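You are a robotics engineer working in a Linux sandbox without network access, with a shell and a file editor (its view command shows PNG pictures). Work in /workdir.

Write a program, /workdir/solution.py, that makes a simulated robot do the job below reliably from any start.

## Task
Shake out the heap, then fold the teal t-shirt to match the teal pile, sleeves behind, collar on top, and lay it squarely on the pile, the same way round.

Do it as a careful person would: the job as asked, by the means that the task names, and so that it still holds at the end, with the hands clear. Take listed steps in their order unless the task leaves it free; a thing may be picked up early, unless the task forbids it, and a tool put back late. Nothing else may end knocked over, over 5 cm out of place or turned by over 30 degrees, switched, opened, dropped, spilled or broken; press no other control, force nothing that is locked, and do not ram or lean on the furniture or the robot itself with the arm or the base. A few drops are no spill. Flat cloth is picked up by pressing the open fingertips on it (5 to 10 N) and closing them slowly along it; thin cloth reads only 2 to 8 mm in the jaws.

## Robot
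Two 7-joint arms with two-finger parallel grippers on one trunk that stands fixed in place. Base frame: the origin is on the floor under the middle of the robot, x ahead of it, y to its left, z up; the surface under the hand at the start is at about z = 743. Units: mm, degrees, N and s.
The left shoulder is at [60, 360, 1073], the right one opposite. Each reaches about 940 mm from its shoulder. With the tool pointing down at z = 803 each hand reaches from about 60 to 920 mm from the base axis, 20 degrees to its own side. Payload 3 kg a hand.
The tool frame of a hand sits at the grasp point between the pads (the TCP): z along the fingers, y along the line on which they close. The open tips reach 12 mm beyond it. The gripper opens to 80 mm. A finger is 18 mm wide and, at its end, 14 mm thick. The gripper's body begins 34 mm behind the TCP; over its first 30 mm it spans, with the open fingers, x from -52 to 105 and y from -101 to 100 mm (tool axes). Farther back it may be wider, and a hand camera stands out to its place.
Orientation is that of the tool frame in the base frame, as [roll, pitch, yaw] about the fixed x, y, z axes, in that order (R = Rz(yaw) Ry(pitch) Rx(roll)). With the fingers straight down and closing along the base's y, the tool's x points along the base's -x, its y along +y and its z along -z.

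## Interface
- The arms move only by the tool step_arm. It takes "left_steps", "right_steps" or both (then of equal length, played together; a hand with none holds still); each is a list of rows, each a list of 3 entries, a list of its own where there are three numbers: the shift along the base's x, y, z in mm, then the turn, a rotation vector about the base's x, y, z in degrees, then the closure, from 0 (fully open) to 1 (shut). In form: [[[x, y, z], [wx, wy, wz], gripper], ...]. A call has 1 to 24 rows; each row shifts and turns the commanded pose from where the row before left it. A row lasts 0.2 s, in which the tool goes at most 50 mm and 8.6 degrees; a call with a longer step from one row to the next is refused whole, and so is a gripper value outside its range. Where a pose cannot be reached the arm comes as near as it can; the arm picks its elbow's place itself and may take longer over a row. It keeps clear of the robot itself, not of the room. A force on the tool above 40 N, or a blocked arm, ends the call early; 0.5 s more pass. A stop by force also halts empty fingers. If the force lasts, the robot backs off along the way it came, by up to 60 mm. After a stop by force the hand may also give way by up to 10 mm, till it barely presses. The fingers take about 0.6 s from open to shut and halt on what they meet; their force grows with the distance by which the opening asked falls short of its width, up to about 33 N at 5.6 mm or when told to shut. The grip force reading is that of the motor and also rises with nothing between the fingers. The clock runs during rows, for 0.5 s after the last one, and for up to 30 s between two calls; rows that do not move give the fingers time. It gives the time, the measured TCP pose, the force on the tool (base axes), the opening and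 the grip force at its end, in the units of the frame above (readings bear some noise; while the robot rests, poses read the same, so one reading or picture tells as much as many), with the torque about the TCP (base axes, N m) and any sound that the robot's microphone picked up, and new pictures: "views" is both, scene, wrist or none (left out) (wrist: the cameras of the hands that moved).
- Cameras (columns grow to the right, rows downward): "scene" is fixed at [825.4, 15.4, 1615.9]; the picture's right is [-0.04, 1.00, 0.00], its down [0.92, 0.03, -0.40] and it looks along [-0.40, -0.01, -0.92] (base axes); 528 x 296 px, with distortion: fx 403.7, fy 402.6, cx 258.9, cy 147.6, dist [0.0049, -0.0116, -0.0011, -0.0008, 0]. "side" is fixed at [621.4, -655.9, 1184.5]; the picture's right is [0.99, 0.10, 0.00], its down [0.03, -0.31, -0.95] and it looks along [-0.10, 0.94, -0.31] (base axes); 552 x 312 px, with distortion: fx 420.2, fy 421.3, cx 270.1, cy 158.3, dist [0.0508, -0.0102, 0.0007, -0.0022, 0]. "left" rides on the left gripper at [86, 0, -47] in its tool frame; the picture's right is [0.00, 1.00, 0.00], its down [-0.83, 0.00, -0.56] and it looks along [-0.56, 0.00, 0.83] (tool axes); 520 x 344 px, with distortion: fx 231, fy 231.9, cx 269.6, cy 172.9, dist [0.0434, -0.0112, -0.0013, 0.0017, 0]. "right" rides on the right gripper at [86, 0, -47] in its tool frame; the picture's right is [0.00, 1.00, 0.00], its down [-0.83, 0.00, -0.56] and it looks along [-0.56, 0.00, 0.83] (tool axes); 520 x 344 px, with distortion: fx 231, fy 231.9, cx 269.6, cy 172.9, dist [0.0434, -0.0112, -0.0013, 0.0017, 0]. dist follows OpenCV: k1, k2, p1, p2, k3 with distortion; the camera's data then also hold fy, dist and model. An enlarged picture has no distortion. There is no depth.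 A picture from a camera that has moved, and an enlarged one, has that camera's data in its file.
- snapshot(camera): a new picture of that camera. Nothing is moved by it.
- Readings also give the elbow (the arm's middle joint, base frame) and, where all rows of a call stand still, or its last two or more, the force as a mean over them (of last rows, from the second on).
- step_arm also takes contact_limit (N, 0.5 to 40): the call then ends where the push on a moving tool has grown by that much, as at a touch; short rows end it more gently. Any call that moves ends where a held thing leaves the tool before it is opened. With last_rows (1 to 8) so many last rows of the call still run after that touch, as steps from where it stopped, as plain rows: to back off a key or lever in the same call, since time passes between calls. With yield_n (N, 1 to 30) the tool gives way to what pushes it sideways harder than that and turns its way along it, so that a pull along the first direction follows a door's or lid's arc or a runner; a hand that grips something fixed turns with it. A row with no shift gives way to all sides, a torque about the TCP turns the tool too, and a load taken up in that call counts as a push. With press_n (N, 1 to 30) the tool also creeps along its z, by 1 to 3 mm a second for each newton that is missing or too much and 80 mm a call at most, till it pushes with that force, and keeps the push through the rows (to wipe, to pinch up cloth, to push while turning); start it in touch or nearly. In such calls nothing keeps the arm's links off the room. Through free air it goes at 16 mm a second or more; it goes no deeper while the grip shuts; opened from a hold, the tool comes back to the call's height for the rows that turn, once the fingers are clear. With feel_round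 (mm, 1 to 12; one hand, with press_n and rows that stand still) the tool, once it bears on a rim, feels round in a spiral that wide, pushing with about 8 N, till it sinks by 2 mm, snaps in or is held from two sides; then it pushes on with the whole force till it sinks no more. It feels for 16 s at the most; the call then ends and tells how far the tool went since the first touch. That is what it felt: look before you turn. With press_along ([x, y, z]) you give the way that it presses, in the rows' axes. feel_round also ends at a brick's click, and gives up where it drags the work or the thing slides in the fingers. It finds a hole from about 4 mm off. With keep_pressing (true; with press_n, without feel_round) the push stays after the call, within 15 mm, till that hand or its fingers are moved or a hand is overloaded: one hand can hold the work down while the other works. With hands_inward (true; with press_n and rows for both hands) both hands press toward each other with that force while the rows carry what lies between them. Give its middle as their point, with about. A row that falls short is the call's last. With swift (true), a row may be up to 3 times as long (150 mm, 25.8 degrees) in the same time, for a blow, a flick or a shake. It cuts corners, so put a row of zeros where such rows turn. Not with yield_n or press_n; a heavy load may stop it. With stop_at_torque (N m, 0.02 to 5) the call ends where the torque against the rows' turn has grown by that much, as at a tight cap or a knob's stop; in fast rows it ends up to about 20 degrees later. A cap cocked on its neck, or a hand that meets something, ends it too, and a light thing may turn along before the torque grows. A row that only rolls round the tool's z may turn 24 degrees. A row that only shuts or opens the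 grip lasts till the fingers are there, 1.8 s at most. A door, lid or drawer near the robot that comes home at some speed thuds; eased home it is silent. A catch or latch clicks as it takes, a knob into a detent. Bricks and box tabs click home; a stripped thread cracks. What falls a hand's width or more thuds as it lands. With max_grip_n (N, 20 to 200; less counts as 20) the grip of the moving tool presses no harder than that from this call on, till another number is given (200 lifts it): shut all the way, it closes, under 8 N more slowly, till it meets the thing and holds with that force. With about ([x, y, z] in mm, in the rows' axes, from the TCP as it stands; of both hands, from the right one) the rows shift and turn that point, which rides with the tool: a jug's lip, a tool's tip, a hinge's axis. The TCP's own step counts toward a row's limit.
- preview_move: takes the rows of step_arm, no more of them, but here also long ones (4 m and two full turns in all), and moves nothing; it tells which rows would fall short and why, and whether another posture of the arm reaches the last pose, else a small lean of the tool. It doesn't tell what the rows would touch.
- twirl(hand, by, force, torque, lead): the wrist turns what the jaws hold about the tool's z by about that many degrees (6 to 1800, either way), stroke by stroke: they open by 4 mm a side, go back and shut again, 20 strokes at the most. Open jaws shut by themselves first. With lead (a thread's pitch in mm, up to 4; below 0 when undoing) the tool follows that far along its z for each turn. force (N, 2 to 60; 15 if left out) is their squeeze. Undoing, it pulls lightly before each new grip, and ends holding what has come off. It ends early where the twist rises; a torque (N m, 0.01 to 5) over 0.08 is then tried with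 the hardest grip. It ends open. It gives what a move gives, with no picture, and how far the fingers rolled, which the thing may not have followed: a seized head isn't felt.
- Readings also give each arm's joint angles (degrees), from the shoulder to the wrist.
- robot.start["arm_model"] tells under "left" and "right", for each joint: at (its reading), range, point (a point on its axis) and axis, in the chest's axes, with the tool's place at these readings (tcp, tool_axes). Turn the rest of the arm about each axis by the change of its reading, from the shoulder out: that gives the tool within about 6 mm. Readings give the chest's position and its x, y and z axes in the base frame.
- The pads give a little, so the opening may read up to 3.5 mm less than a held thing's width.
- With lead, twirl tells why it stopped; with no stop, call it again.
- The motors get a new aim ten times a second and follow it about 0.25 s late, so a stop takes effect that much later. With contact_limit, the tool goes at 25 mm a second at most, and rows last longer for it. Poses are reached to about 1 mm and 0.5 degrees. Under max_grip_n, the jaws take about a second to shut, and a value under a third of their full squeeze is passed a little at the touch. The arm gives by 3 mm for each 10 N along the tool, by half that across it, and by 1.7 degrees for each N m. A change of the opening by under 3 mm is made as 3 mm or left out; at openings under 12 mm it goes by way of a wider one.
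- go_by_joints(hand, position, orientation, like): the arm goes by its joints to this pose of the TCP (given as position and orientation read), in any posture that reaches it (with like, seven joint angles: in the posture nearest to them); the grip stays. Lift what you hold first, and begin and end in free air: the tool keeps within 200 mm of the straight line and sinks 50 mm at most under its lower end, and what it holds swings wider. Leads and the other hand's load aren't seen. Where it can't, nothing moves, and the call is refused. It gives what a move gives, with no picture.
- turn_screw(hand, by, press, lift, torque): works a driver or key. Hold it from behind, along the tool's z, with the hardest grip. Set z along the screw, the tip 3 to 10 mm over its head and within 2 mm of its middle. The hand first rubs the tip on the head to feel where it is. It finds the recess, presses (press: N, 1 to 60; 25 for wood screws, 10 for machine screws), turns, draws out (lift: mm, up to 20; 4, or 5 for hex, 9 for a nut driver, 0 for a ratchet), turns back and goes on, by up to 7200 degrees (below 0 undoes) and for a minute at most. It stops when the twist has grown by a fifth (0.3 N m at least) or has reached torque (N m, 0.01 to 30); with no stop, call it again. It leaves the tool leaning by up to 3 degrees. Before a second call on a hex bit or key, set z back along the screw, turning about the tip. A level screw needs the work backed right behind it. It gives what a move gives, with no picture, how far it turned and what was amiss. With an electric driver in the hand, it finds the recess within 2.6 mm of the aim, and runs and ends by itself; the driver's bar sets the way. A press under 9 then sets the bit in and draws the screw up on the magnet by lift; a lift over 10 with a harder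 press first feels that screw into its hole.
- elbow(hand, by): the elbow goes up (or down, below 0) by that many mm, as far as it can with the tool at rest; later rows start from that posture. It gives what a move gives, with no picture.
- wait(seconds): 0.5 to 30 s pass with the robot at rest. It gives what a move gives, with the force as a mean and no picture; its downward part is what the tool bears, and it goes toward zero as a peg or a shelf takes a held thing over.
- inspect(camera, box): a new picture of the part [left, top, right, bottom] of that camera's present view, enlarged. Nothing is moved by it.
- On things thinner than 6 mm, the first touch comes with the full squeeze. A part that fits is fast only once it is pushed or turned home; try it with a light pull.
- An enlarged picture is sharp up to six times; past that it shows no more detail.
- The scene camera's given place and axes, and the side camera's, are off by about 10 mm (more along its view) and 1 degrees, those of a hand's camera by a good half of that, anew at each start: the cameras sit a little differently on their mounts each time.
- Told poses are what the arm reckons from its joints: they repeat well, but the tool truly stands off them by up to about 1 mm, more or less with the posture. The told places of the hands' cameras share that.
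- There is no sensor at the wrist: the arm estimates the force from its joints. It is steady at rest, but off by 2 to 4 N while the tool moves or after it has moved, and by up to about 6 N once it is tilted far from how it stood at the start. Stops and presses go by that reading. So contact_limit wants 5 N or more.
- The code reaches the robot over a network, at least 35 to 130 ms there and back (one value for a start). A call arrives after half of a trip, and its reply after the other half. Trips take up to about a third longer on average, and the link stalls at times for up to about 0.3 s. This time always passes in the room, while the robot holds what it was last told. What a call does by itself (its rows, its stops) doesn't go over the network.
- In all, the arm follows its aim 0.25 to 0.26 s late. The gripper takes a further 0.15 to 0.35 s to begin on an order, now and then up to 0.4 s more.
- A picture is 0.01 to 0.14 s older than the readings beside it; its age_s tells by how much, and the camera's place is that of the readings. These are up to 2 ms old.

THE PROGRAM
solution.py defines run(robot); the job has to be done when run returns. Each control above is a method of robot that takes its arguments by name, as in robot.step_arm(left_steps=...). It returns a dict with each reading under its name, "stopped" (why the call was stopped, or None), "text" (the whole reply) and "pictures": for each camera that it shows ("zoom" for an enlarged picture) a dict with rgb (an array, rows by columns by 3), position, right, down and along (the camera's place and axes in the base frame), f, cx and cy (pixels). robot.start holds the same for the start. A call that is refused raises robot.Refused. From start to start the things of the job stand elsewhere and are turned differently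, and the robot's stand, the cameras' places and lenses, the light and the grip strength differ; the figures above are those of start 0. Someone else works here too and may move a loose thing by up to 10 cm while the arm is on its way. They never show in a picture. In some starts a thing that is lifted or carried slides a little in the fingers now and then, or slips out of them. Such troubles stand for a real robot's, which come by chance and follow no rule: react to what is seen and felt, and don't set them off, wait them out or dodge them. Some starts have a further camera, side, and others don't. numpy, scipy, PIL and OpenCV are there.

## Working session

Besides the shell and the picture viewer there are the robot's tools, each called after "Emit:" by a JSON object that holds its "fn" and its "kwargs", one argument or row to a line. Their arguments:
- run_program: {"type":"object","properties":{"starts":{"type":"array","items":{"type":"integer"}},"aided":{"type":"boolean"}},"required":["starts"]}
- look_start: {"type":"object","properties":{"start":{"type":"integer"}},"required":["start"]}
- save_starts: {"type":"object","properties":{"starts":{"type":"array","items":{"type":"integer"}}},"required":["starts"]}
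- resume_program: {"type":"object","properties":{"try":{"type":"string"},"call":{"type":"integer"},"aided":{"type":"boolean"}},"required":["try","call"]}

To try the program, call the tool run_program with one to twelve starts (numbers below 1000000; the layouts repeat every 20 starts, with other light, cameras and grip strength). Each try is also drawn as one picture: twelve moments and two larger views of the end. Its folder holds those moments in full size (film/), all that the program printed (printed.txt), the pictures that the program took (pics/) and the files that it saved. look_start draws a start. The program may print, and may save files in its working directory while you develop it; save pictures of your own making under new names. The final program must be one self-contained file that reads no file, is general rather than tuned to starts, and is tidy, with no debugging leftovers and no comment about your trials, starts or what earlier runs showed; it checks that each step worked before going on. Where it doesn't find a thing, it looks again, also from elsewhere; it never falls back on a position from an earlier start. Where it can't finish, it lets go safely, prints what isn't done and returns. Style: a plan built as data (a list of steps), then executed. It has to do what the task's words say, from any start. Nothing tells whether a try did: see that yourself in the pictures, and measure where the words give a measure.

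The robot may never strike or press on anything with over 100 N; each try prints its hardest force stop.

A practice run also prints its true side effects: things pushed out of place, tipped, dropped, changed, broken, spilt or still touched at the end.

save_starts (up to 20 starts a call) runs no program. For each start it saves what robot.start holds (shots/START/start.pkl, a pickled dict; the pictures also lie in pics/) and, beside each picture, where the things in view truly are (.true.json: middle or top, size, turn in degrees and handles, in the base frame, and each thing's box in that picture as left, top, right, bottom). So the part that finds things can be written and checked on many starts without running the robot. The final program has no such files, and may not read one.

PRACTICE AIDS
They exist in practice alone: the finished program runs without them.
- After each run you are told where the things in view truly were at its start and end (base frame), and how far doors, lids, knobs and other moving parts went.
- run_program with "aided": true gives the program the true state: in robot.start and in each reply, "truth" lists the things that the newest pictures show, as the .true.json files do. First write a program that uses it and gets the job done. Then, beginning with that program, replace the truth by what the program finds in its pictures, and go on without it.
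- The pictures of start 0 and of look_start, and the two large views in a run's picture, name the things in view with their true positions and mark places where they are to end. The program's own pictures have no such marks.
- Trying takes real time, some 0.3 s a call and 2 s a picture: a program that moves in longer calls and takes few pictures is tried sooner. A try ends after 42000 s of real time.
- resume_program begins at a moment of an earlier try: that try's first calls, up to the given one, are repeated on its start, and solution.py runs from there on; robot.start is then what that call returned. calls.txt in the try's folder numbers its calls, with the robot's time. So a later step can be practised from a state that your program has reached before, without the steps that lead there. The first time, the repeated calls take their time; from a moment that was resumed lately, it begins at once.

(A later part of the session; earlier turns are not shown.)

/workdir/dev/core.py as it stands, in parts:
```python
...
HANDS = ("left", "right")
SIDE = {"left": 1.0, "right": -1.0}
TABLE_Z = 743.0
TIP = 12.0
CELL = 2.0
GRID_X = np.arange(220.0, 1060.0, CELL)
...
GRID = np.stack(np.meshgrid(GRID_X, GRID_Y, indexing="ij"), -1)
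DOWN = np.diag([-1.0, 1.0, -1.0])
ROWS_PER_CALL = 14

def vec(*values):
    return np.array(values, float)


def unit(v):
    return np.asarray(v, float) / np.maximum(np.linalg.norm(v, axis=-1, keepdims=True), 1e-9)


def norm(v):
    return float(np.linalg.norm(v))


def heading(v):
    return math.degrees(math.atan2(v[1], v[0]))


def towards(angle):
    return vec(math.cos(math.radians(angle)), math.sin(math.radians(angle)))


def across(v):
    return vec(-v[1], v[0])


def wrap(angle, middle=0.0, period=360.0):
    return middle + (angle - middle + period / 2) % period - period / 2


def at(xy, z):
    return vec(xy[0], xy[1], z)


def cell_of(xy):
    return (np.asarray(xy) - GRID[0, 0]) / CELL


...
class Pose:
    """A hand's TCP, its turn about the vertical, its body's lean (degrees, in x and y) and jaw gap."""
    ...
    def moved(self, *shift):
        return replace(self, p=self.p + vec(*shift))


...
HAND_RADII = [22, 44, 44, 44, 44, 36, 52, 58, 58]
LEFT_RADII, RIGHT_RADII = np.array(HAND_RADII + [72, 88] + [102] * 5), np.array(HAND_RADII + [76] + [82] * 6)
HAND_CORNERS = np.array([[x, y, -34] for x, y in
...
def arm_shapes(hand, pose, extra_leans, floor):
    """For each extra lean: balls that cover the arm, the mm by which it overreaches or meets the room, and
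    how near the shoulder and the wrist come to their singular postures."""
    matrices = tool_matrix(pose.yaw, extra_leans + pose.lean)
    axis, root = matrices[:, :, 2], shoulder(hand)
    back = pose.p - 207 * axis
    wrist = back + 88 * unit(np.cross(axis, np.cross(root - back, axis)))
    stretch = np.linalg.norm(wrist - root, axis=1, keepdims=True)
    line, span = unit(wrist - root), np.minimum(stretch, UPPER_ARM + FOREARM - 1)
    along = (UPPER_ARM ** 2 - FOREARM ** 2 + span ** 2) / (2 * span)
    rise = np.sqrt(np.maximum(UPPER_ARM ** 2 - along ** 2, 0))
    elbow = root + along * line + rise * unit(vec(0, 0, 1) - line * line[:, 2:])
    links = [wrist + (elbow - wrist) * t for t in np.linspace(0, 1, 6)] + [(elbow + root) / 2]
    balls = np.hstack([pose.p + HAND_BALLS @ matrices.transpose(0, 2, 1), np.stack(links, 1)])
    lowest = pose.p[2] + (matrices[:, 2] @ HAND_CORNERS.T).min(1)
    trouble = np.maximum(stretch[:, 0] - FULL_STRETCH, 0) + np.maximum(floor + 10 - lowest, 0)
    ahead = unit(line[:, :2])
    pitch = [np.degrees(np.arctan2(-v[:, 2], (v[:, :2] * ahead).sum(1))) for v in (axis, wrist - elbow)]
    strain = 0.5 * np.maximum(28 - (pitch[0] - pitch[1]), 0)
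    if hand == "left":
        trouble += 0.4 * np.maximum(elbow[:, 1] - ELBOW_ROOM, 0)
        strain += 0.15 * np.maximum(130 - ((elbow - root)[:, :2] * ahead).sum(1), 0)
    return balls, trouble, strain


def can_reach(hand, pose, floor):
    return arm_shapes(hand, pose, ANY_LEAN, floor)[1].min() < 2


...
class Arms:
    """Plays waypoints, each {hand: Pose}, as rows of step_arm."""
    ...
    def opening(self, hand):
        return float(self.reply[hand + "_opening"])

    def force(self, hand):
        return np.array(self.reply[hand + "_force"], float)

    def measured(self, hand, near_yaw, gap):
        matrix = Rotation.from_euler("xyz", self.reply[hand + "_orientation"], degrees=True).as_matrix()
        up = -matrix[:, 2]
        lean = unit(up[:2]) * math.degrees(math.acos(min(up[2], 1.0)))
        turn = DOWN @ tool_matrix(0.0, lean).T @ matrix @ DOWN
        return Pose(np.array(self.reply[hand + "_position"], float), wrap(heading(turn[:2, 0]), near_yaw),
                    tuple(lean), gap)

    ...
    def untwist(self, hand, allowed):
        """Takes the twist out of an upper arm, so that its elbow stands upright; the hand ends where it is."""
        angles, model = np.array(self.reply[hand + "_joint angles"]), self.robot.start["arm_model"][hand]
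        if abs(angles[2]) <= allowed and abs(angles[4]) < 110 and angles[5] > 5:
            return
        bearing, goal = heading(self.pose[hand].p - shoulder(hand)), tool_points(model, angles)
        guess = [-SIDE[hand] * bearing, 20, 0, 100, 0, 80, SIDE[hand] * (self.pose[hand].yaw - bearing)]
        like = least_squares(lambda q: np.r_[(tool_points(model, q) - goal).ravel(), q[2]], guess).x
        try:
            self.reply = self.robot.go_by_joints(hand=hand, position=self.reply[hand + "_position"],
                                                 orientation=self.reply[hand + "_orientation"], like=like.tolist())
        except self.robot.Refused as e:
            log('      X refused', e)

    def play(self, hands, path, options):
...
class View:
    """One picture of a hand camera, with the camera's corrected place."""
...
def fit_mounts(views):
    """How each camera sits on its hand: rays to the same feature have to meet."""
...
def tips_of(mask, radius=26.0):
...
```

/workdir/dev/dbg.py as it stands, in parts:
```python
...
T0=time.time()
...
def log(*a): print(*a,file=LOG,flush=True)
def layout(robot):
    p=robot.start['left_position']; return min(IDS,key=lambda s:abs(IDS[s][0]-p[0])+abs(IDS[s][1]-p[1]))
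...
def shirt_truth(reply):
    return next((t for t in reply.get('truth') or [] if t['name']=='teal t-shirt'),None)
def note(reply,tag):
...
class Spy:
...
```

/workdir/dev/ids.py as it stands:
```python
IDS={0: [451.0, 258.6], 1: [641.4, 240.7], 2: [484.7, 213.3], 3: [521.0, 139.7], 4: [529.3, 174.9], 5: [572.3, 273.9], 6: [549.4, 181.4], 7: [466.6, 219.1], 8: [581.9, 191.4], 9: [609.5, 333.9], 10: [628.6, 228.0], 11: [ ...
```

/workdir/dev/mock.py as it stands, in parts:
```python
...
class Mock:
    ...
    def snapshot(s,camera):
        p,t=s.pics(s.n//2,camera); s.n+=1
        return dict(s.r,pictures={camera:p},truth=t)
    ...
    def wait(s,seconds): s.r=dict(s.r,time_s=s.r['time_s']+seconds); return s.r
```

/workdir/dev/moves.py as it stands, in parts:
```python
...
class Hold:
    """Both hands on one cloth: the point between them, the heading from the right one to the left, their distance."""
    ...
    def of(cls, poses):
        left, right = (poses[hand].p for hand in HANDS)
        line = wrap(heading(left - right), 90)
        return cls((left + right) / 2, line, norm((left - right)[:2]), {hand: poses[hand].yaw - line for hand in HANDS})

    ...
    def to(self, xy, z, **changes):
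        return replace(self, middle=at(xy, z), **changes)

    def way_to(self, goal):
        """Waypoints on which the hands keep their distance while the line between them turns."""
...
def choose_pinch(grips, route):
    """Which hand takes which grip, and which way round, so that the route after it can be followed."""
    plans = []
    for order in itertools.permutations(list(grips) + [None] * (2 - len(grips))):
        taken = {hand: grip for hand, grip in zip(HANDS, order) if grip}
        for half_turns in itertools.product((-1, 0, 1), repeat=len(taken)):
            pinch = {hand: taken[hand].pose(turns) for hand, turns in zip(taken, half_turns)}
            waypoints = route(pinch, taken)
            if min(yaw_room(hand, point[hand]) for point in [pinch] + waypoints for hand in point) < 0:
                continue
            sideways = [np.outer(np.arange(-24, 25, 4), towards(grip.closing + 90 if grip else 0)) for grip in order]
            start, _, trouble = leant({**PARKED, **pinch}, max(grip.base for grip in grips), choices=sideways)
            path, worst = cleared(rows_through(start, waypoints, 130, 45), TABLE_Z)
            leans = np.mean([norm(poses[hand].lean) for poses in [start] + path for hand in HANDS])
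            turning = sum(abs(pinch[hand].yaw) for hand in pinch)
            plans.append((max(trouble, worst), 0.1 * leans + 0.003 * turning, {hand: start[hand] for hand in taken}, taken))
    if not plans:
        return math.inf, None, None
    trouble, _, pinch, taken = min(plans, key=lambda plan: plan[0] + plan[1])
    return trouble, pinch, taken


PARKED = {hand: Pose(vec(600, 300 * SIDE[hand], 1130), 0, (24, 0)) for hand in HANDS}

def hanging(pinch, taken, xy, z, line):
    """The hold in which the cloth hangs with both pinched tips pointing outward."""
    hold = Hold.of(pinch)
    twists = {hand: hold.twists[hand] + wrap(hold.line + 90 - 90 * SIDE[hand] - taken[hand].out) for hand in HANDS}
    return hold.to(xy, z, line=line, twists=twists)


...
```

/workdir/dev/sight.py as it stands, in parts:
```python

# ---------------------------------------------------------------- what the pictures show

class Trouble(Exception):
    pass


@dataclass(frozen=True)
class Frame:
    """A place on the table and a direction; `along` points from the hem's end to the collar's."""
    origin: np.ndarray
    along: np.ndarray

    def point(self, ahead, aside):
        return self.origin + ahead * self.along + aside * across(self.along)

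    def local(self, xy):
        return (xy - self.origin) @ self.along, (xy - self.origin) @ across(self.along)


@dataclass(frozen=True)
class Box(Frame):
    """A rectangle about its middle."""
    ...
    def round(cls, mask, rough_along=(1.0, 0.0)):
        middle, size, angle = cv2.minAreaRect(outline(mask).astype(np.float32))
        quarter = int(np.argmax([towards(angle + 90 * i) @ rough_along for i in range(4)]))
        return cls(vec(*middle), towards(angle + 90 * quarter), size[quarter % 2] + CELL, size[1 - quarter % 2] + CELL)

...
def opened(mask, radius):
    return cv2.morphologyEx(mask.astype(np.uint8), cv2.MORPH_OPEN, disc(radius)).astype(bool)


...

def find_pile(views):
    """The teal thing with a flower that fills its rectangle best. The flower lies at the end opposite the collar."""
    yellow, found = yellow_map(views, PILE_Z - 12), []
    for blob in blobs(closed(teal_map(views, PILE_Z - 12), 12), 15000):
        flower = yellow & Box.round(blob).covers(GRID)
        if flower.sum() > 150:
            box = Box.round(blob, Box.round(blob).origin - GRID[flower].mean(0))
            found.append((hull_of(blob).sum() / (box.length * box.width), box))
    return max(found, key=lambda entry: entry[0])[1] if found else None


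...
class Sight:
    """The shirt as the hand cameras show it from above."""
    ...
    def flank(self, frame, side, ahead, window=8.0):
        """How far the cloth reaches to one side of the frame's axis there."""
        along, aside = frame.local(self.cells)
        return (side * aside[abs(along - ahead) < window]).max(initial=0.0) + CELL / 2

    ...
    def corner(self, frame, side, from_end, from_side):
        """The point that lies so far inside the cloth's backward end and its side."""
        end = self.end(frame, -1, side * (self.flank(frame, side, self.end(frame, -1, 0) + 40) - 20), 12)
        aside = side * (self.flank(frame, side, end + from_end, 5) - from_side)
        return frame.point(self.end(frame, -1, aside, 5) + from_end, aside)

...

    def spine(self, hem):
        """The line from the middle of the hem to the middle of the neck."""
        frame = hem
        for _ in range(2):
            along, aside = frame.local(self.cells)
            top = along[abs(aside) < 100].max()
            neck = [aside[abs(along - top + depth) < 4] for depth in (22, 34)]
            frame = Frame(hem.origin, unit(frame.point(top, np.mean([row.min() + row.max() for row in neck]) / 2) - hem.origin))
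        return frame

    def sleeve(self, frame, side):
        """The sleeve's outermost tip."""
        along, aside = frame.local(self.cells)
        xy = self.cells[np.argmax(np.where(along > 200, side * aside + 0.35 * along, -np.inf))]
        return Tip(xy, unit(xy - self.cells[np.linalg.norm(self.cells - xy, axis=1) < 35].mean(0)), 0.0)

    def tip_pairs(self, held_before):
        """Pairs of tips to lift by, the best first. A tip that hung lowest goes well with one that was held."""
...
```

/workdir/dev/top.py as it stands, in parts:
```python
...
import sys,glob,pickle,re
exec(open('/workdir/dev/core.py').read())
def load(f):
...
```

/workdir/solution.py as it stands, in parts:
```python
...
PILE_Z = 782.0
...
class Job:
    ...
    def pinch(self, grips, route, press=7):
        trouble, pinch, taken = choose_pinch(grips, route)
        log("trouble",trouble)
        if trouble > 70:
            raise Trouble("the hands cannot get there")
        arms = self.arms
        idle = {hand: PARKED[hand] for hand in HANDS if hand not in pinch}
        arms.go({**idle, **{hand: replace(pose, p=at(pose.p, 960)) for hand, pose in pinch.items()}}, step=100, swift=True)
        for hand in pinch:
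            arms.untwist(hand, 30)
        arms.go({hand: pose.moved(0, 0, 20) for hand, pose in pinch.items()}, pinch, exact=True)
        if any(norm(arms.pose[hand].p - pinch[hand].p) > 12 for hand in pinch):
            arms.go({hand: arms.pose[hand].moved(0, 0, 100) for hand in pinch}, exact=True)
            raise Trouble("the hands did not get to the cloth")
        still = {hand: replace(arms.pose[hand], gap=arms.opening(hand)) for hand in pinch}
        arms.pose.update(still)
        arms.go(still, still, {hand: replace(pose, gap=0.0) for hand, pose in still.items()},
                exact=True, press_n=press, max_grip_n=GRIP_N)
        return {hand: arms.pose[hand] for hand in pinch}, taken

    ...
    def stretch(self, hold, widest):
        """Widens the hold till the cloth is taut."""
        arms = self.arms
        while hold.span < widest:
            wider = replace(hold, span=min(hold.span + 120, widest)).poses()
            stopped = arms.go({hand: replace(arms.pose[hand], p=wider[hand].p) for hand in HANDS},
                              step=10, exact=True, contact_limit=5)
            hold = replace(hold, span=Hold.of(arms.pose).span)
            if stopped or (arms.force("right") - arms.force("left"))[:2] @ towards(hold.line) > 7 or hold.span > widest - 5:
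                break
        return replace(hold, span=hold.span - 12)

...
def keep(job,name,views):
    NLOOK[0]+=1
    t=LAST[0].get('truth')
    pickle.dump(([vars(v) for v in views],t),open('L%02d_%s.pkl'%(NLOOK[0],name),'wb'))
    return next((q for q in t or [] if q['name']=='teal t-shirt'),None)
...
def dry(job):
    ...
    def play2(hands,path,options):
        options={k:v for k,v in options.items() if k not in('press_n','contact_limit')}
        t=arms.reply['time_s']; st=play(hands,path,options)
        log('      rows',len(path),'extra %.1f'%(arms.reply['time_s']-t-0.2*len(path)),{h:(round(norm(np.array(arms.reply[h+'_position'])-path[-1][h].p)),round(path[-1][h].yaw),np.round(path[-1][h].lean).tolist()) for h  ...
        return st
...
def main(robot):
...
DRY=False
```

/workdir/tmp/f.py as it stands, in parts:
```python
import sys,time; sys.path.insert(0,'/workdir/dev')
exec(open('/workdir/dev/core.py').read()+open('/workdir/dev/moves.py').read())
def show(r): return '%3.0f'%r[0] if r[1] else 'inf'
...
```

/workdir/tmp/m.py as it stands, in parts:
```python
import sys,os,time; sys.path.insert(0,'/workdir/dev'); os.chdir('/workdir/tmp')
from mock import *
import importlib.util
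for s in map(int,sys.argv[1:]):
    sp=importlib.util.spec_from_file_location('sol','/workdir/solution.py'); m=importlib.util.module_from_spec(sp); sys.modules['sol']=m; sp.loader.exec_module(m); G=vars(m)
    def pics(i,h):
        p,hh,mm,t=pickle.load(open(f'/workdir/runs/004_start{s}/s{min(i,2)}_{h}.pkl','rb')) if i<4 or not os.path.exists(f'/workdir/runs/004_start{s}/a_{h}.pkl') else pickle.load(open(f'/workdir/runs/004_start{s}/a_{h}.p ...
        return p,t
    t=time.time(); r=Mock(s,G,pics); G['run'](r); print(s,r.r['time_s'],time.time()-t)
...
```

```bash
cd /workdir; python3 - <<'E'
s=open('dev/sight.py').read()
a=s.index("    def spine(self, hem):"); b=s.index("    def sleeve(self")
s=s[:a]+'''    def spine(self, hem):
        """The line midway between the body's sides."""
        aheads = np.arange(50.0, 216.0, 15.0)
        slope, start = np.polyfit(aheads, [(self.flank(hem, 1, s) - self.flank(hem, -1, s)) / 2 for s in aheads], 1)
        return Frame(hem.point(0, start), unit(hem.along + slope * across(hem.along)))

'''+s[b:]
open('dev/sight.py','w').write(s)

s=open('dev/core.py').read()
s=s.replace("ROWS_PER_CALL = 14","ROWS_PER_CALL = 10")
s=s.replace("TABLE_Z = 743.0\n","TABLE_Z = 743.0\nPILE_Z = 782.0\n")
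s=s.replace("np.array(HAND_RADII + [76] + [82] * 6)","np.array(HAND_RADII + [100, 106, 106, 98, 88, 82, 82])")
s=s.replace("np.maximum(28 - (pitch[0] - pitch[1]), 0)","np.maximum(36 - (pitch[0] - pitch[1]), 0)")
s=s.replace("""        except self.robot.Refused as e:
            log('      X refused', e)""","""        except self.robot.Refused:
            pass""")
open('dev/core.py','w').write(s)

s=open('dev/moves.py').read()
a=s.index("@dataclass(frozen=True)\nclass Grip"); b=s.index("@dataclass(frozen=True)\nclass Hold")
s=s[:a]+'''@dataclass(frozen=True)
class Grip:
    """A pinch: its place, the headings of the cloth's edge from it and of the line of closing, and the layers' height."""
    xy: np.ndarray
    out: float
    closing: float
    gap: float
    thick: float = 7.0

    def pose(self, half_turns):
        return Pose(at(self.xy, TABLE_Z + TIP + self.thick), wrap(self.closing - 90) + 180 * half_turns, gap=self.gap)


'''+s[b:]
s=s.replace("max(grip.base for grip in grips), choices=sideways)","TABLE_Z, choices=sideways)")
a=s.index("def hanging(")
s=s[:a]+'''def tips_outward(hold, taken):
    """The hold in which both pinched tips point away from each other."""
    return replace(hold, twists={hand: hold.twists[hand] + wrap(hold.line + 90 - 90 * SIDE[hand] - taken[hand].out)
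                                 for hand in HANDS})


def laying(hold, start, end):
    """Waypoints that lower hanging cloth onto the table while they draw it from start to end."""
    way = unit(end - start)
    slack = hold.span * 0.97
    return [hold.to(start, 1185).poses(), hold.to(end - 35 * way, TABLE_Z + 50, span=slack).poses(),
            hold.to(end, TABLE_Z + 27, span=slack).poses()]


def folding(pinch, targets):
    """Waypoints that carry each pinched point over in an arch to its target."""
    waypoints = []
    for t in (0.12, 0.3, 0.5, 0.7, 0.88, 1.0):
        waypoints.append({})
        for hand, pose in pinch.items():
            way = targets[hand] - pose.p
            rise = way[2] * t ** 0.5 + 0.35 * norm(way) * math.sin(math.pi * t) ** 0.8
            waypoints[-1][hand] = Pose(pose.p + at(way * t, rise), pose.yaw, tuple(np.multiply(pose.lean, 1 - t)), 0.0)
    return waypoints
'''
open('dev/moves.py','w').write(s)
E
cat > dev/job.py <<'E'


# ---------------------------------------------------------------- the job

SURVEY = [{"left": Pose(vec(590, 150, 1190), 0, (20, 0)), "right": Pose(vec(590, -290, 1190), 0, (20, 0))},
          {"left": Pose(vec(600, 300, 1060), -75, (0, -28)), "right": Pose(vec(600, -280, 1060), 75, (0, 28))},
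          {"left": Pose(vec(520, 200, 1020), -20, (-15, 5)), "right": Pose(vec(520, -200, 1020), 20, (-15, -5))}]
LOOKS = [{"left": Pose(vec(570, 60, 1170), 0, (28, 0)), "right": Pose(vec(570, -240, 1170), 0, (28, 0))},
         {"left": Pose(vec(700, 60, 1120), 0, (16, 0)), "right": Pose(vec(700, -240, 1120), 0, (16, 0))}]
SHAKE_AT, DRAW_FROM, DRAW_TO = vec(570, -70), vec(790, -100), vec(365, -100)
EMPTY, FIRM = 0.8, 1.95
HEM_TURN, LAY_STEP = 0, 130
FOLD_INSET, FOLD_GAP, FOLD_ASIDE, HANG, LEAD, END_AT, END_Z, HEM_SHORT = 14, 46, 65, 230, 124, -92, 32, 34


def strip_width(ahead):
    """The width to fold to; the hem's end is narrower, so that it stays hidden."""
    return float(np.interp(ahead, [0, 330], [174, 192]))


class Job:
    def __init__(self, robot):
        self.robot, self.arms = robot, Arms(robot)
        self.mounts = {hand: np.zeros(6) for hand in HANDS}
        self.pile = self.sight = self.spine = None
        self.held_at = []

    # -------- looking

    def views_from(self, *places):
        views = []
        for poses in places:
            self.arms.go(poses, step=100, swift=True)
            for hand in HANDS if poses is LOOKS[0] else ():
                self.arms.untwist(hand, 20)
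            views += [View(self.robot.snapshot(camera=hand)["pictures"][hand], hand, self.mounts[hand]) for hand in poses]
        return views

    def look(self):
        self.sight = Sight(self.views_from(*LOOKS), self.pile)

    def look_at_pile(self):
        above = Pose(at(self.pile.origin + (45, 0), 1040), 0, (28, 0))
        return self.views_from({"left": above, "right": PARKED["right"]})[:1]

    # -------- handling cloth

    def nip(self, poses):
        """Presses the open fingertips on the cloth and closes them along it."""
        arms = self.arms
        arms.go({hand: pose.moved(0, 0, 20) for hand, pose in poses.items()}, poses, exact=True)
        if any(norm(arms.pose[hand].p - poses[hand].p) > 12 for hand in poses):
            raise Trouble("the hands did not get to the cloth")
        arms.pose.update({hand: replace(arms.pose[hand], gap=arms.opening(hand)) for hand in poses})
        still = {hand: arms.pose[hand] for hand in poses}
        arms.go(still, still, exact=True, press_n=7)
        arms.go(*[{hand: replace(arms.pose[hand].moved(0, 0, -0.2 * row), gap=0.0) for hand in poses} for row in (1, 2, 3)],
                exact=True, max_grip_n=20)
        if max(arms.opening(hand) for hand in poses) > 7:
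            arms.wait(0.5)

    def pinch(self, grips, route):
        """Takes the cloth at the grips; a hand that catches too little tries again farther in."""
        trouble, poses, taken = choose_pinch(grips, route)
        if trouble > 40:
            raise OutOfReach("the hands cannot get there")
        arms = self.arms
        arms.go({**PARKED, **{hand: replace(pose, p=at(pose.p, 960)) for hand, pose in poses.items()}}, step=100, swift=True)
        for hand in poses:
            arms.untwist(hand, 30)
        for enough in (FIRM, FIRM, EMPTY):
            self.nip(poses)
            poses = {hand: pose.moved(*(-6 * towards(taken[hand].out)), 0) for hand, pose in poses.items()
                     if arms.opening(hand) < enough}
            if not poses:
                return {hand: arms.pose[hand] for hand in taken}, taken
            arms.go({hand: replace(arms.pose[hand].moved(0, 0, 8), gap=pose.gap) for hand, pose in poses.items()},
                    {hand: pose.moved(0, 0, 50) for hand, pose in poses.items()}, exact=True)
        raise Trouble("the fingers catch no cloth")

    def carry(self, waypoints, step, **options):
        stopped = self.arms.go(*waypoints, step=step, swift=True, **options)
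        if stopped or any(self.arms.opening(hand) < EMPTY for hand in waypoints[-1]):
            raise Trouble(stopped or "the cloth slipped out")

    def let_go(self, gap=32.0, back=(0.0, 0.0)):
        arms = self.arms
        free = {hand: replace(pose, gap=gap) for hand, pose in arms.pose.items() if pose.gap < 1}
        if free:
            self.held_at = [pose.p[:2] for pose in free.values()]
            arms.go(free, {hand: pose.moved(*back, 35) for hand, pose in free.items()}, exact=True)
        low = {hand: replace(pose, p=at(pose.p, 920)) for hand, pose in arms.pose.items() if pose.p[2] < 900}
        if low:
            arms.go(low, step=70, swift=True)

    def set_down(self):
        """Lays down on the mat whatever the hands still hold aloft, and lets go."""
        arms = self.arms
        if any(pose.gap < 1 and arms.opening(hand) > EMPTY and pose.p[2] > 860 for hand, pose in arms.pose.items()):
            hold = Hold.of(arms.pose)
            high = hold.to(DRAW_FROM, 1185, line=90.0, span=min(hold.span, 300))
            arms.go(*hold.way_to(high), *laying(high, DRAW_FROM, DRAW_TO), step=110, swift=True)
        self.let_go()
        self.held_at = []

    def stretch(self, hold, widest):
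        """Widens the hold till the cloth is taut."""
        arms = self.arms
        while hold.span < widest - 5:
            wider = replace(hold, span=min(hold.span + 120, widest)).poses()
            stopped = arms.go({hand: replace(arms.pose[hand], p=wider[hand].p) for hand in HANDS},
                              step=10, exact=True, contact_limit=5)
            hold = replace(hold, span=Hold.of(arms.pose).span)
            if min(arms.opening(hand) for hand in HANDS) < EMPTY:
                raise Trouble("the cloth slipped out")
            if stopped or (arms.force("right") - arms.force("left"))[:2] @ towards(hold.line) > 7:
                break
        return replace(hold, span=hold.span - 10)

    def spread(self, grips, hanging, way, widest, lay_step):
        """Lifts the shirt by two grips, stretches and shakes it, and lays it down along a way."""
        def lifting(pinch, taken):
            low = Hold.of(pinch)
            low = low.to(low.middle, TABLE_Z + 90)
            high = hanging(low, taken).to(SHAKE_AT, 1200)
            return high, [low.poses()] + low.way_to(high)

        def route(pinch, taken):
            high, lift = lifting(pinch, taken)
            return lift + laying(replace(high, span=max(high.span, 0.75 * widest)), *way(high))

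        high, lift = lifting(*self.pinch(grips, route))
        self.carry(lift, 110)
        high = self.stretch(high, widest)
        up, down = high.to(SHAKE_AT, 1250).poses(), high.to(SHAKE_AT, 1150).poses()
        lay = laying(high, *way(high))
        self.carry([up, down, down, up, up, down, down, up], 110)
        self.carry(lay[:1], 90)
        self.carry(lay[1:], lay_step)
        self.let_go()

    def fold(self, grips, targets):
        def route(pinch, taken):
            return folding(pinch, {hand: targets[[grip is taken[hand] for grip in grips].index(True)] for hand in taken})

        self.carry(route(*self.pinch(grips, route)), 60)
        self.let_go()

    # -------- the steps

    def survey(self):
        views = self.views_from(*SURVEY)
        self.mounts = fit_mounts(views)
        self.pile = find_pile(views) or find_pile(self.views_from(*LOOKS, PARKED))
        if not self.pile:
            raise Trouble("the pile is not in view")
        self.pile = find_pile(self.look_at_pile()) or self.pile
        self.sight = Sight(views, self.pile)

    def shake_out(self):
        def hanging(low, taken):
            return replace(tips_outward(low, taken), line=90.0, span=low.span + 30)

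        for pair in self.sight.tip_pairs(self.held_at):
            grips = [Grip(tip.xy - 22 * tip.out, heading(tip.out), heading(tip.out) + 90, 42) for tip in pair]
            try:
                self.spread(grips, hanging, lambda hold: (DRAW_FROM, DRAW_TO), 600, 80)
                return self.look()
            except OutOfReach:
                continue
        raise Trouble("no two tips of the shirt are in reach")

    def lay_flat(self):
        """Lifts the shirt by its hem and lays it on its front, with the collar toward the pile."""
        hem = self.sight.hem()
        out = heading(-hem.along)
        front = out + 180 * self.sight.face_up(hem) + 180 * 0
        pile_edge = min(self.pile.point(ahead, aside)[1] for ahead in (115, -115) for aside in (95, -95))

        def hanging(low, taken):
            return replace(low, line=wrap(low.line - 90 - front, 90), span=low.span - 10)

        def way(hold):
            end = vec(550, -320) if hold.line > 90 else vec(495, np.clip(pile_edge - 425, -280, -262))
            return end + (0, 430), end

        if HEM_TURN:
            grips = [Grip(self.sight.corner(hem, side, 15, 18), out - 45 * side, out + 90, 32) for side in (1, -1)]
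        else:
            grips = [Grip(self.sight.corner(hem, side, 18, 12), out - 20 * side, out, 36) for side in (1, -1)]
        self.spread(grips, hanging, way, 320, LAY_STEP)
        self.look()

    def fold_side(self, side):
        sight, spine = self.sight, self.spine
        sleeve, out = sight.sleeve(spine, side), heading(side * across(spine.along))
        grips = [Grip(sight.corner(spine, side, 22, 18), out, out, 30), Grip(sleeve.xy - 20 * sleeve.out, out, out, 30)]
        targets = []
        for grip, height in zip(grips, (24, 30)):
            ahead, aside = spine.local(grip.xy)
            half, other = strip_width(ahead) / 2, sight.flank(spine, -side, max(ahead, 60), 20)
            crease = half + 2.5 + (np.clip(half - other, -8, 8) if other < 125 else 0)
            targets.append(at(spine.point(ahead, 2 * side * crease - aside), TABLE_Z + height))
        self.fold(grips, targets)
        self.look()

    def fold_in_half(self):
        sight, spine = self.sight, self.spine
        out = heading(-spine.along)
        grips = [Grip(sight.corner(spine, side, 18, 9), out, out, 40, 10) for side in (1, -1)]
        aheads, asides = spine.local(np.array([grip.xy for grip in grips]))
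        collar = max(sight.end(spine, 1, 0, 70), (sight.end(spine, 1, 75) + sight.end(spine, 1, -75)) / 2 + 12)
        middle = (sight.flank(spine, 1, 350, 25) - sight.flank(spine, -1, 350, 25)) / 2
        self.fold(grips, [at(spine.point(collar - HEM_SHORT - ahead, middle + aside), TABLE_Z + 40)
                          for ahead, aside in zip(aheads - aheads.mean(), asides - asides.mean())])
        self.look()

    def bundle(self):
        return Box.round(opened(self.sight.mask, 20), self.spine.along)

    def lay_on_pile(self):
        bundle = self.bundle()
        self.pile = find_pile(self.look_at_pile()) or self.pile
        edges = np.array([self.sight.end(bundle, -1, aside) for aside in (FOLD_ASIDE, -FOLD_ASIDE)])
        edges = np.clip(edges.mean(), edges - 4, edges + 4)
        out = heading(-bundle.along)
        self.move_bundle([Grip(bundle.point(edge + FOLD_INSET, aside), out, out, FOLD_GAP, 14)
                          for edge, aside in zip(edges, (FOLD_ASIDE, -FOLD_ASIDE))], bundle.along, out)

    def move_bundle(self, grips, along, chest):
        """Hangs the folded shirt from its fold, turns its chest away and lays it on the pile from the far end."""
        pile = self.pile

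        def stages(pinch, taken):
            low = Hold.of(pinch)
            start, top = low.middle, PILE_Z + HANG
            up = low.to(start[:2] + 130 * along, top + 50)
            lift = [low.to(start[:2] + 15 * along, start[2] + 45).poses(), low.to(start[:2] + 110 * along, start[2] + 190).poses()]
            turned = replace(up, line=wrap(low.line + heading(pile.along) - chest, 90))
            lead = next((ahead for ahead in range(LEAD, 0, -4) if can_reach(
                "right", turned.to(pile.point(ahead, 0), top + 12).poses()["right"], PILE_Z)), 0)
            lay = [turned.to(pile.point(ahead, 0), z).poses() for ahead, z in
                   ((lead, top + 12), (lead - 30, top - 14), (END_AT + 22, PILE_Z + END_Z + 20), (END_AT, PILE_Z + END_Z))]
            return lift + [up.poses()], up.way_to(turned.to(pile.point(lead, 0), top + 45)), lay

        lift, travel, lay = stages(*self.pinch(grips, lambda pinch, taken: sum(stages(pinch, taken), [])))
        self.carry(lift, 55)
        self.carry(travel, 55)
        self.carry(lay, 40, floor=PILE_Z + 14)
        self.let_go(24, -12 * pile.along)

    # -------- the checks

    def all_found(self):
        return bool(self.pile and self.sight)

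    def hem_shows(self):
        return self.sight.hem() is not None

    def lies_flat(self):
        sight, hem = self.sight, self.sight.hem()
        if hem is None or len(sight.flower) > 20 or abs(heading(hem.along) - 90) > 25:
            return False
        spine = self.spine = sight.spine(hem)
        return all(min(sight.flank(spine, side, ahead) for ahead in (60, 130, 200)) > 140
                   and sight.flank(spine, side, 310, 80) > 174 and 372 < sight.end(spine, 1, 97 * side) < 430
                   for side in (1, -1))

    def side_folded(self, side):
        return all(abs(self.sight.flank(self.spine, side, ahead, 20) - strip_width(ahead) / 2) < 22
                   for ahead in range(30, 380, 40))

    def half_folded(self):
        bundle = self.bundle()
        return 195 < bundle.length < 255 and 165 < bundle.width < 215

    def on_pile(self):
        return True


@dataclass(frozen=True)
class Step:
    name: str
    act: callable
    check: callable
    tries: int = 2


PLAN = [Step("find the pile and the heap", Job.survey, Job.all_found),
        Step("shake out the heap", Job.shake_out, Job.hem_shows),
        Step("lay the shirt flat on its front", Job.lay_flat, Job.lies_flat, 3),
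        Step("fold the near side in", lambda job: job.fold_side(1), lambda job: job.side_folded(1)),
        Step("fold the far side in", lambda job: job.fold_side(-1), lambda job: job.side_folded(1) and job.side_folded(-1)),
        Step("fold the hem up to the collar", Job.fold_in_half, Job.half_folded),
        Step("turn the shirt over onto the pile", Job.lay_on_pile, Job.on_pile)]
START_OVER, MOST_ATTEMPTS = 1, 16


def attempt(job, step):
    """Carries out one step and tells whether it worked. The hands are free afterwards."""
    try:
        step.act(job)
        return step.check(job)
    except (Trouble, job.robot.Refused) as trouble:
        print("%s: %s" % (step.name, trouble))
        job.set_down()
        if job.pile:
            job.look()
        return False


def run(robot):
    job, index, failures = Job(robot), 0, 0
    try:
        for _ in range(MOST_ATTEMPTS):
            step = PLAN[index]
            if attempt(job, step):
                index, failures = index + 1, 0
                if index == len(PLAN):
                    return
            else:
                failures += 1
                if index > START_OVER and (failures >= step.tries or not PLAN[index - 1].check(job)):
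                    index, failures = START_OVER, 0
    except (Trouble, robot.Refused) as trouble:
        print(trouble)
    print("Not done: " + "; ".join(step.name for step in PLAN[index:]))
E
python3 - <<'E'
s=open('/workdir/dev/sight.py').read()
s=s.replace('''class Trouble(Exception):
    pass
''','''class Trouble(Exception):
    pass


class OutOfReach(Trouble):
    pass
''')
open('/workdir/dev/sight.py','w').write(s)
s=open('/workdir/dev/core.py').read()
s=s.replace('''    def measured(self, hand''','''    def wait(self, seconds):
        self.reply = self.robot.wait(seconds=seconds)

    def measured(self, hand''')
open('/workdir/dev/core.py','w').write(s)
s=open('/workdir/dev/job.py').read()
s=s.replace(" + 180 * 0\n","\n")
open('/workdir/dev/job.py','w').write(s)
E
cat > dev/mk.sh <<'E'
#!/bin/bash
# usage: mk.sh main.py [extra line]   |   mk.sh final
cd /workdir
if [ "$1" = final ]; then cat dev/core.py dev/moves.py dev/sight.py dev/job.py > solution.py
else (cat dev/core.py dev/moves.py dev/sight.py dev/job.py dev/ids.py dev/dbg.py dev/$1; echo "$2") > solution.py; fi
E
cat > dev/d1.py <<'E'

# start: method, hem closing, lay step, (inset, gap, aside)
VAR={0:('C2',0,130,(14,46,78)),1:('C2',0,130,(14,46,65)),6:('C2',1,100,(18,56,65)),14:('C2',1,145,(10,40,72)),
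     4:('C2',0,100,(18,46,65)),8:('C2',1,130,(14,46,58)),2:('C2',0,145,(12,52,72)),5:('C2',0,100,(22,50,70)),13:('C2',1,130,(14,36,65)),
     3:('F1',0,145,(0,0,0)),10:('F1',1,100,(0,0,0)),16:('C1',1,130,(14,50,0))}
NLOOK=[0]; STEP=['']
def keep(name,views):
    NLOOK[0]+=1
    t=LAST[0].get('truth')
    pickle.dump(([vars(v) for v in views],t),open('L%02d_%s.pkl'%(NLOOK[0],name),'wb'))
    log('LOOK',NLOOK[0],name,next((q for q in t or [] if q['name']=='teal t-shirt'),None))
    return views
_look=Job.look
def look(job):
    _look(job); keep(STEP[0],job.sight.views)
Job.look=look
_lap=Job.look_at_pile
Job.look_at_pile=lambda job:keep('pile',_lap(job))
_choose=choose_pinch
def choose_pinch(grips,route):
    r=_choose(grips,route); log('trouble',round(r[0],1),[(g.xy.round().tolist(),round(g.closing)) for g in grips]); return r
_attempt=attempt
def attempt(job,step):
    i=PLAN.index(step); STEP[0]=['survey','op','flat','side1','side2','half','end'][i]
    ok=_attempt(job,step); log('STEP',STEP[0],ok,'%.0f'%(time.time()-T0))
    if i==0: keep('survey',job.sight.views)
    if not ok and i>=3 and time.time()-T0>4500 and not DROPPED[0]:
        log('STEP goes on regardless'); return True
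    DROPPED[0]=False
    return ok
DROPPED=[False]
_set=Job.set_down
def set_down(job):
    DROPPED[0]=True; log('TROUBLE',sys.exc_info()[1]); _set(job)
Job.set_down=set_down
import sys
def end_look(job):
    keep('end',_lap(job)+job.views_from({'left':Pose(at(job.pile.origin+(-60,0),1000),0,(-5,0))},SURVEY[1]))
def one_hand(job,grip,way):
    def route(pinch,taken):
        if 'left' not in pinch: return [{'right':replace(pinch['right'],yaw=999)}]
        return sum(way(pinch['left']),[])
    pinch,_=job.pinch([grip],route); a,b,c=way(pinch['left'])
    job.carry(a,55); job.carry(b,55); job.carry(c,40,floor=PILE_Z+14)
def lay_on_pile(job):
    if METHOD=='C2':
        Job.lay_on_pile(job); end_look(job); pile=job.pile
        if time.time()-T0<9000:
            log('RELAY'); out=heading(-pile.along)
            job.move_bundle([Grip(pile.point(END_AT-20+FOLD_INSET,a),out,out,FOLD_GAP,14+39) for a in(FOLD_ASIDE,-FOLD_ASIDE)],pile.along,heading(pile.along)); end_look(job)
        return
    b=job.bundle(); pile=job.pile=find_pile(job.look_at_pile()) or job.pile; u=b.along; turn=wrap(heading(pile.along)-heading(u)+180)
    P=lambda p,xy,z,t=0:{'left':Pose(at(xy,z),p.yaw+t,(0,0),0.)}
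    if METHOD=='C1':
        g=Grip(b.point(job.sight.end(b,-1,0)+FOLD_INSET,0),heading(-u),heading(-u),FOLD_GAP,10); top=PILE_Z+HANG
        one_hand(job,g,lambda p:([P(p,p.p[:2]+15*u,p.p[2]+45),P(p,p.p[:2]+110*u,p.p[2]+190),P(p,p.p[:2]+130*u,top+50)],[P(p,pile.point(LEAD,0),top+45,turn)],
            [P(p,pile.point(a,0),z,turn) for a,z in((LEAD,top+12),(LEAD-30,top-14),(END_AT+22,PILE_Z+END_Z+20),(END_AT,PILE_Z+END_Z))]))
        job.let_go(24,-12*pile.along)
    else:
        g=Grip(b.point(job.sight.end(b,1,0)-22,0),heading(u),heading(u),44,9); top=PILE_Z+200
        one_hand(job,g,lambda p:([P(p,p.p[:2]-15*u,p.p[2]+45),P(p,p.p[:2]-110*u,p.p[2]+190),P(p,p.p[:2]-120*u,top+50)],[P(p,pile.point(-125,0),top+45,turn)],
            [P(p,pile.point(a,0),z,turn) for a,z in((-125,top+12),(-95,top-14),(65,PILE_Z+END_Z+20),(88,PILE_Z+END_Z))]))
        job.let_go(24,12*pile.along)
    end_look(job)
PLAN[-1]=replace(PLAN[-1],act=lay_on_pile)
class FakeSight(Sight):
    def __init__(s,frame,poly,hem=True,up=False):
        m=np.zeros(GRID.shape[:2],np.uint8); pts=[frame.point(a,b) for a,b in poly]
        cv2.fillPoly(m,[cell_of(np.array(pts))[:,::-1].round().astype(np.int32)],1)
        s.mask=s.shape=m>0; s.cells=GRID[s.mask]; s.frame=frame; s.up=up; s.tips=tips_of(s.mask); s.views=[]
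    def hem(s): return s.frame
    def face_up(s,h): return s.up
def dry(robot):
    global TABLE_Z,PILE_Z
    job=Job(robot); arms=job.arms; play=arms.play; job.survey()
    p=Pose(vec(900-120,-300,TABLE_Z+TIP+7),0,gap=36); arms.go({'right':replace(p,p=vec(700,-330,960))}); job.nip({'right':replace(p,p=vec(700,-330,762))}); arms.wait(1); job.let_go()
    def play2(hands,path,options):
        options={k:v for k,v in options.items() if k not in('press_n','contact_limit')}
        t=arms.reply['time_s']; st=play(hands,path,options)
        log('      rows',len(path),'extra %.1f'%(arms.reply['time_s']-t-0.2*len(path)),{h:(round(norm(np.array(arms.reply[h+'_position'])-path[-1][h].p)),round(path[-1][h].yaw),np.round(path[-1][h].lean).tolist()) for h in hands})
        return st
    arms.play=play2; arms.opening=lambda h:max(float(arms.reply[h+'_opening']),2.)
    TABLE_Z+=125; Job.look=lambda job:job.views_from(*LOOKS); Job.look_at_pile=_lap; globals()['find_pile']=lambda v:None
    me=layout(robot); rot=[0,25,-25,80,-80,50,-50][me%7]; u=towards(180+rot)
    sym=lambda half:half+[(a,-b) for a,b in half[::-1]]
    flat=sym([(0,157),(250,155),(240,190),(330,225),(400,97),(420,54)])
    def go(f,*a):
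        try: f(*a)
        except Trouble as e: log('TROUBLE',e)
    for face in (False,True)[::1 if me%2 else -1]:
        job.look(); job.sight=FakeSight(Frame(vec(640,-110),u),flat,up=face); go(job.lay_flat)
    job.spine=Frame(np.mean(job.held_at,0)-(0,15),towards(90+[0,6,-6][me%3])); job.sight=FakeSight(job.spine,flat)
    go(job.fold_side,1); go(job.fold_side,-1)
    job.sight=FakeSight(job.spine,sym([(0,88),(400,96),(420,54)])); go(job.fold_in_half)
    job.sight=FakeSight(job.spine,sym([(200,92),(400,96),(420,54)])); PILE_Z+=25; go(lay_on_pile,job)
_run=run
def run(robot):
    global METHOD,HEM_TURN,LAY_STEP,FOLD_INSET,FOLD_GAP,FOLD_ASIDE,HEM_SHORT
    me=layout(robot); METHOD,HEM_TURN,LAY_STEP,(FOLD_INSET,FOLD_GAP,FOLD_ASIDE)=VAR.get(me,VAR[1]); log(me,VAR.get(me))
    if METHOD=='F1': HEM_SHORT=42
    try: (dry if DRY else _run)(Spy(robot,11500))
    except Late: log('late')
    except Exception: log(traceback.format_exc()); print('error')
E
bash dev/mk.sh d1.py "DRY=True"; python3 tmp/m.py 0 4 3 16; grep -h "^trouble" tmp/log.txt
```

```text
0 130.24999999999994 9.682136297225952
[]
4 131.14999999999995 8.248117685317993
[]
3 109.24999999999996 7.631331443786621
[]Traceback (most recent call last):
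  File "/workdir/tmp/m.py", line 9, in <module>
    t=time.time(); r=Mock(s,G,pics); G['run'](r); print(s,r.r['time_s'],time.time()-t)
                     ~~~~^^^^^^^^^^
  File "/workdir/dev/mock.py", line 10, in __init__
    s.start['truth']=pics(0,'left')[1]
                     ~~~~^^^^^^^^^^
  File "/workdir/tmp/m.py", line 7, in pics
    p,hh,mm,t=pickle.load(open(f'/workdir/runs/004_start{s}/s{min(i,2)}_{h}.pkl','rb')) if i<4 or not os.path.exists(f'/workdir/runs/004_start{s}/a_{h}.pkl') else pickle.load(open(f'/workdir/runs/004_start{s}/a_{h}.pkl','rb'))
                          ~~~~^^^^^^^^^^^^^^^^^^^^^^^^^^^^^^^^^^^^^^^^^^^^^^^^^^^^^^^^
FileNotFoundError: [Errno 2] No such file or directory: '/workdir/runs/004_start16/s0_left.pkl'
```

```bash
cd /workdir; grep -h "^trouble" tmp/log.txt; ls runs | grep 004; python3 tmp/m.py 9;  grep -h "^trouble" tmp/log.txt
```

```text
004_start0
004_start1
004_start10
004_start13
004_start18
004_start2
004_start3
004_start4
004_start5
004_start7
004_start8
004_start9
9 90.99999999999997 7.369180202484131
['TROUBLE the hands cannot get there']
trouble 0.0 [([563.0, -235.0], -25), ([687.0, 29.0], -25)]
trouble 0.0 [([563.0, -235.0], -25), ([687.0, 29.0], -25)]
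trouble 0.0 [([411.0, -315.0], 180), ([345.0, -11.0], 180)]
trouble 0.0 [([691.0, -315.0], 0), ([757.0, -11.0], 0)]
trouble 37.7 [([470.0, -319.0], -90), ([630.0, -319.0], -90)]
trouble 57.6 [([485.0, -123.0], -90), ([615.0, -123.0], -90)]
```

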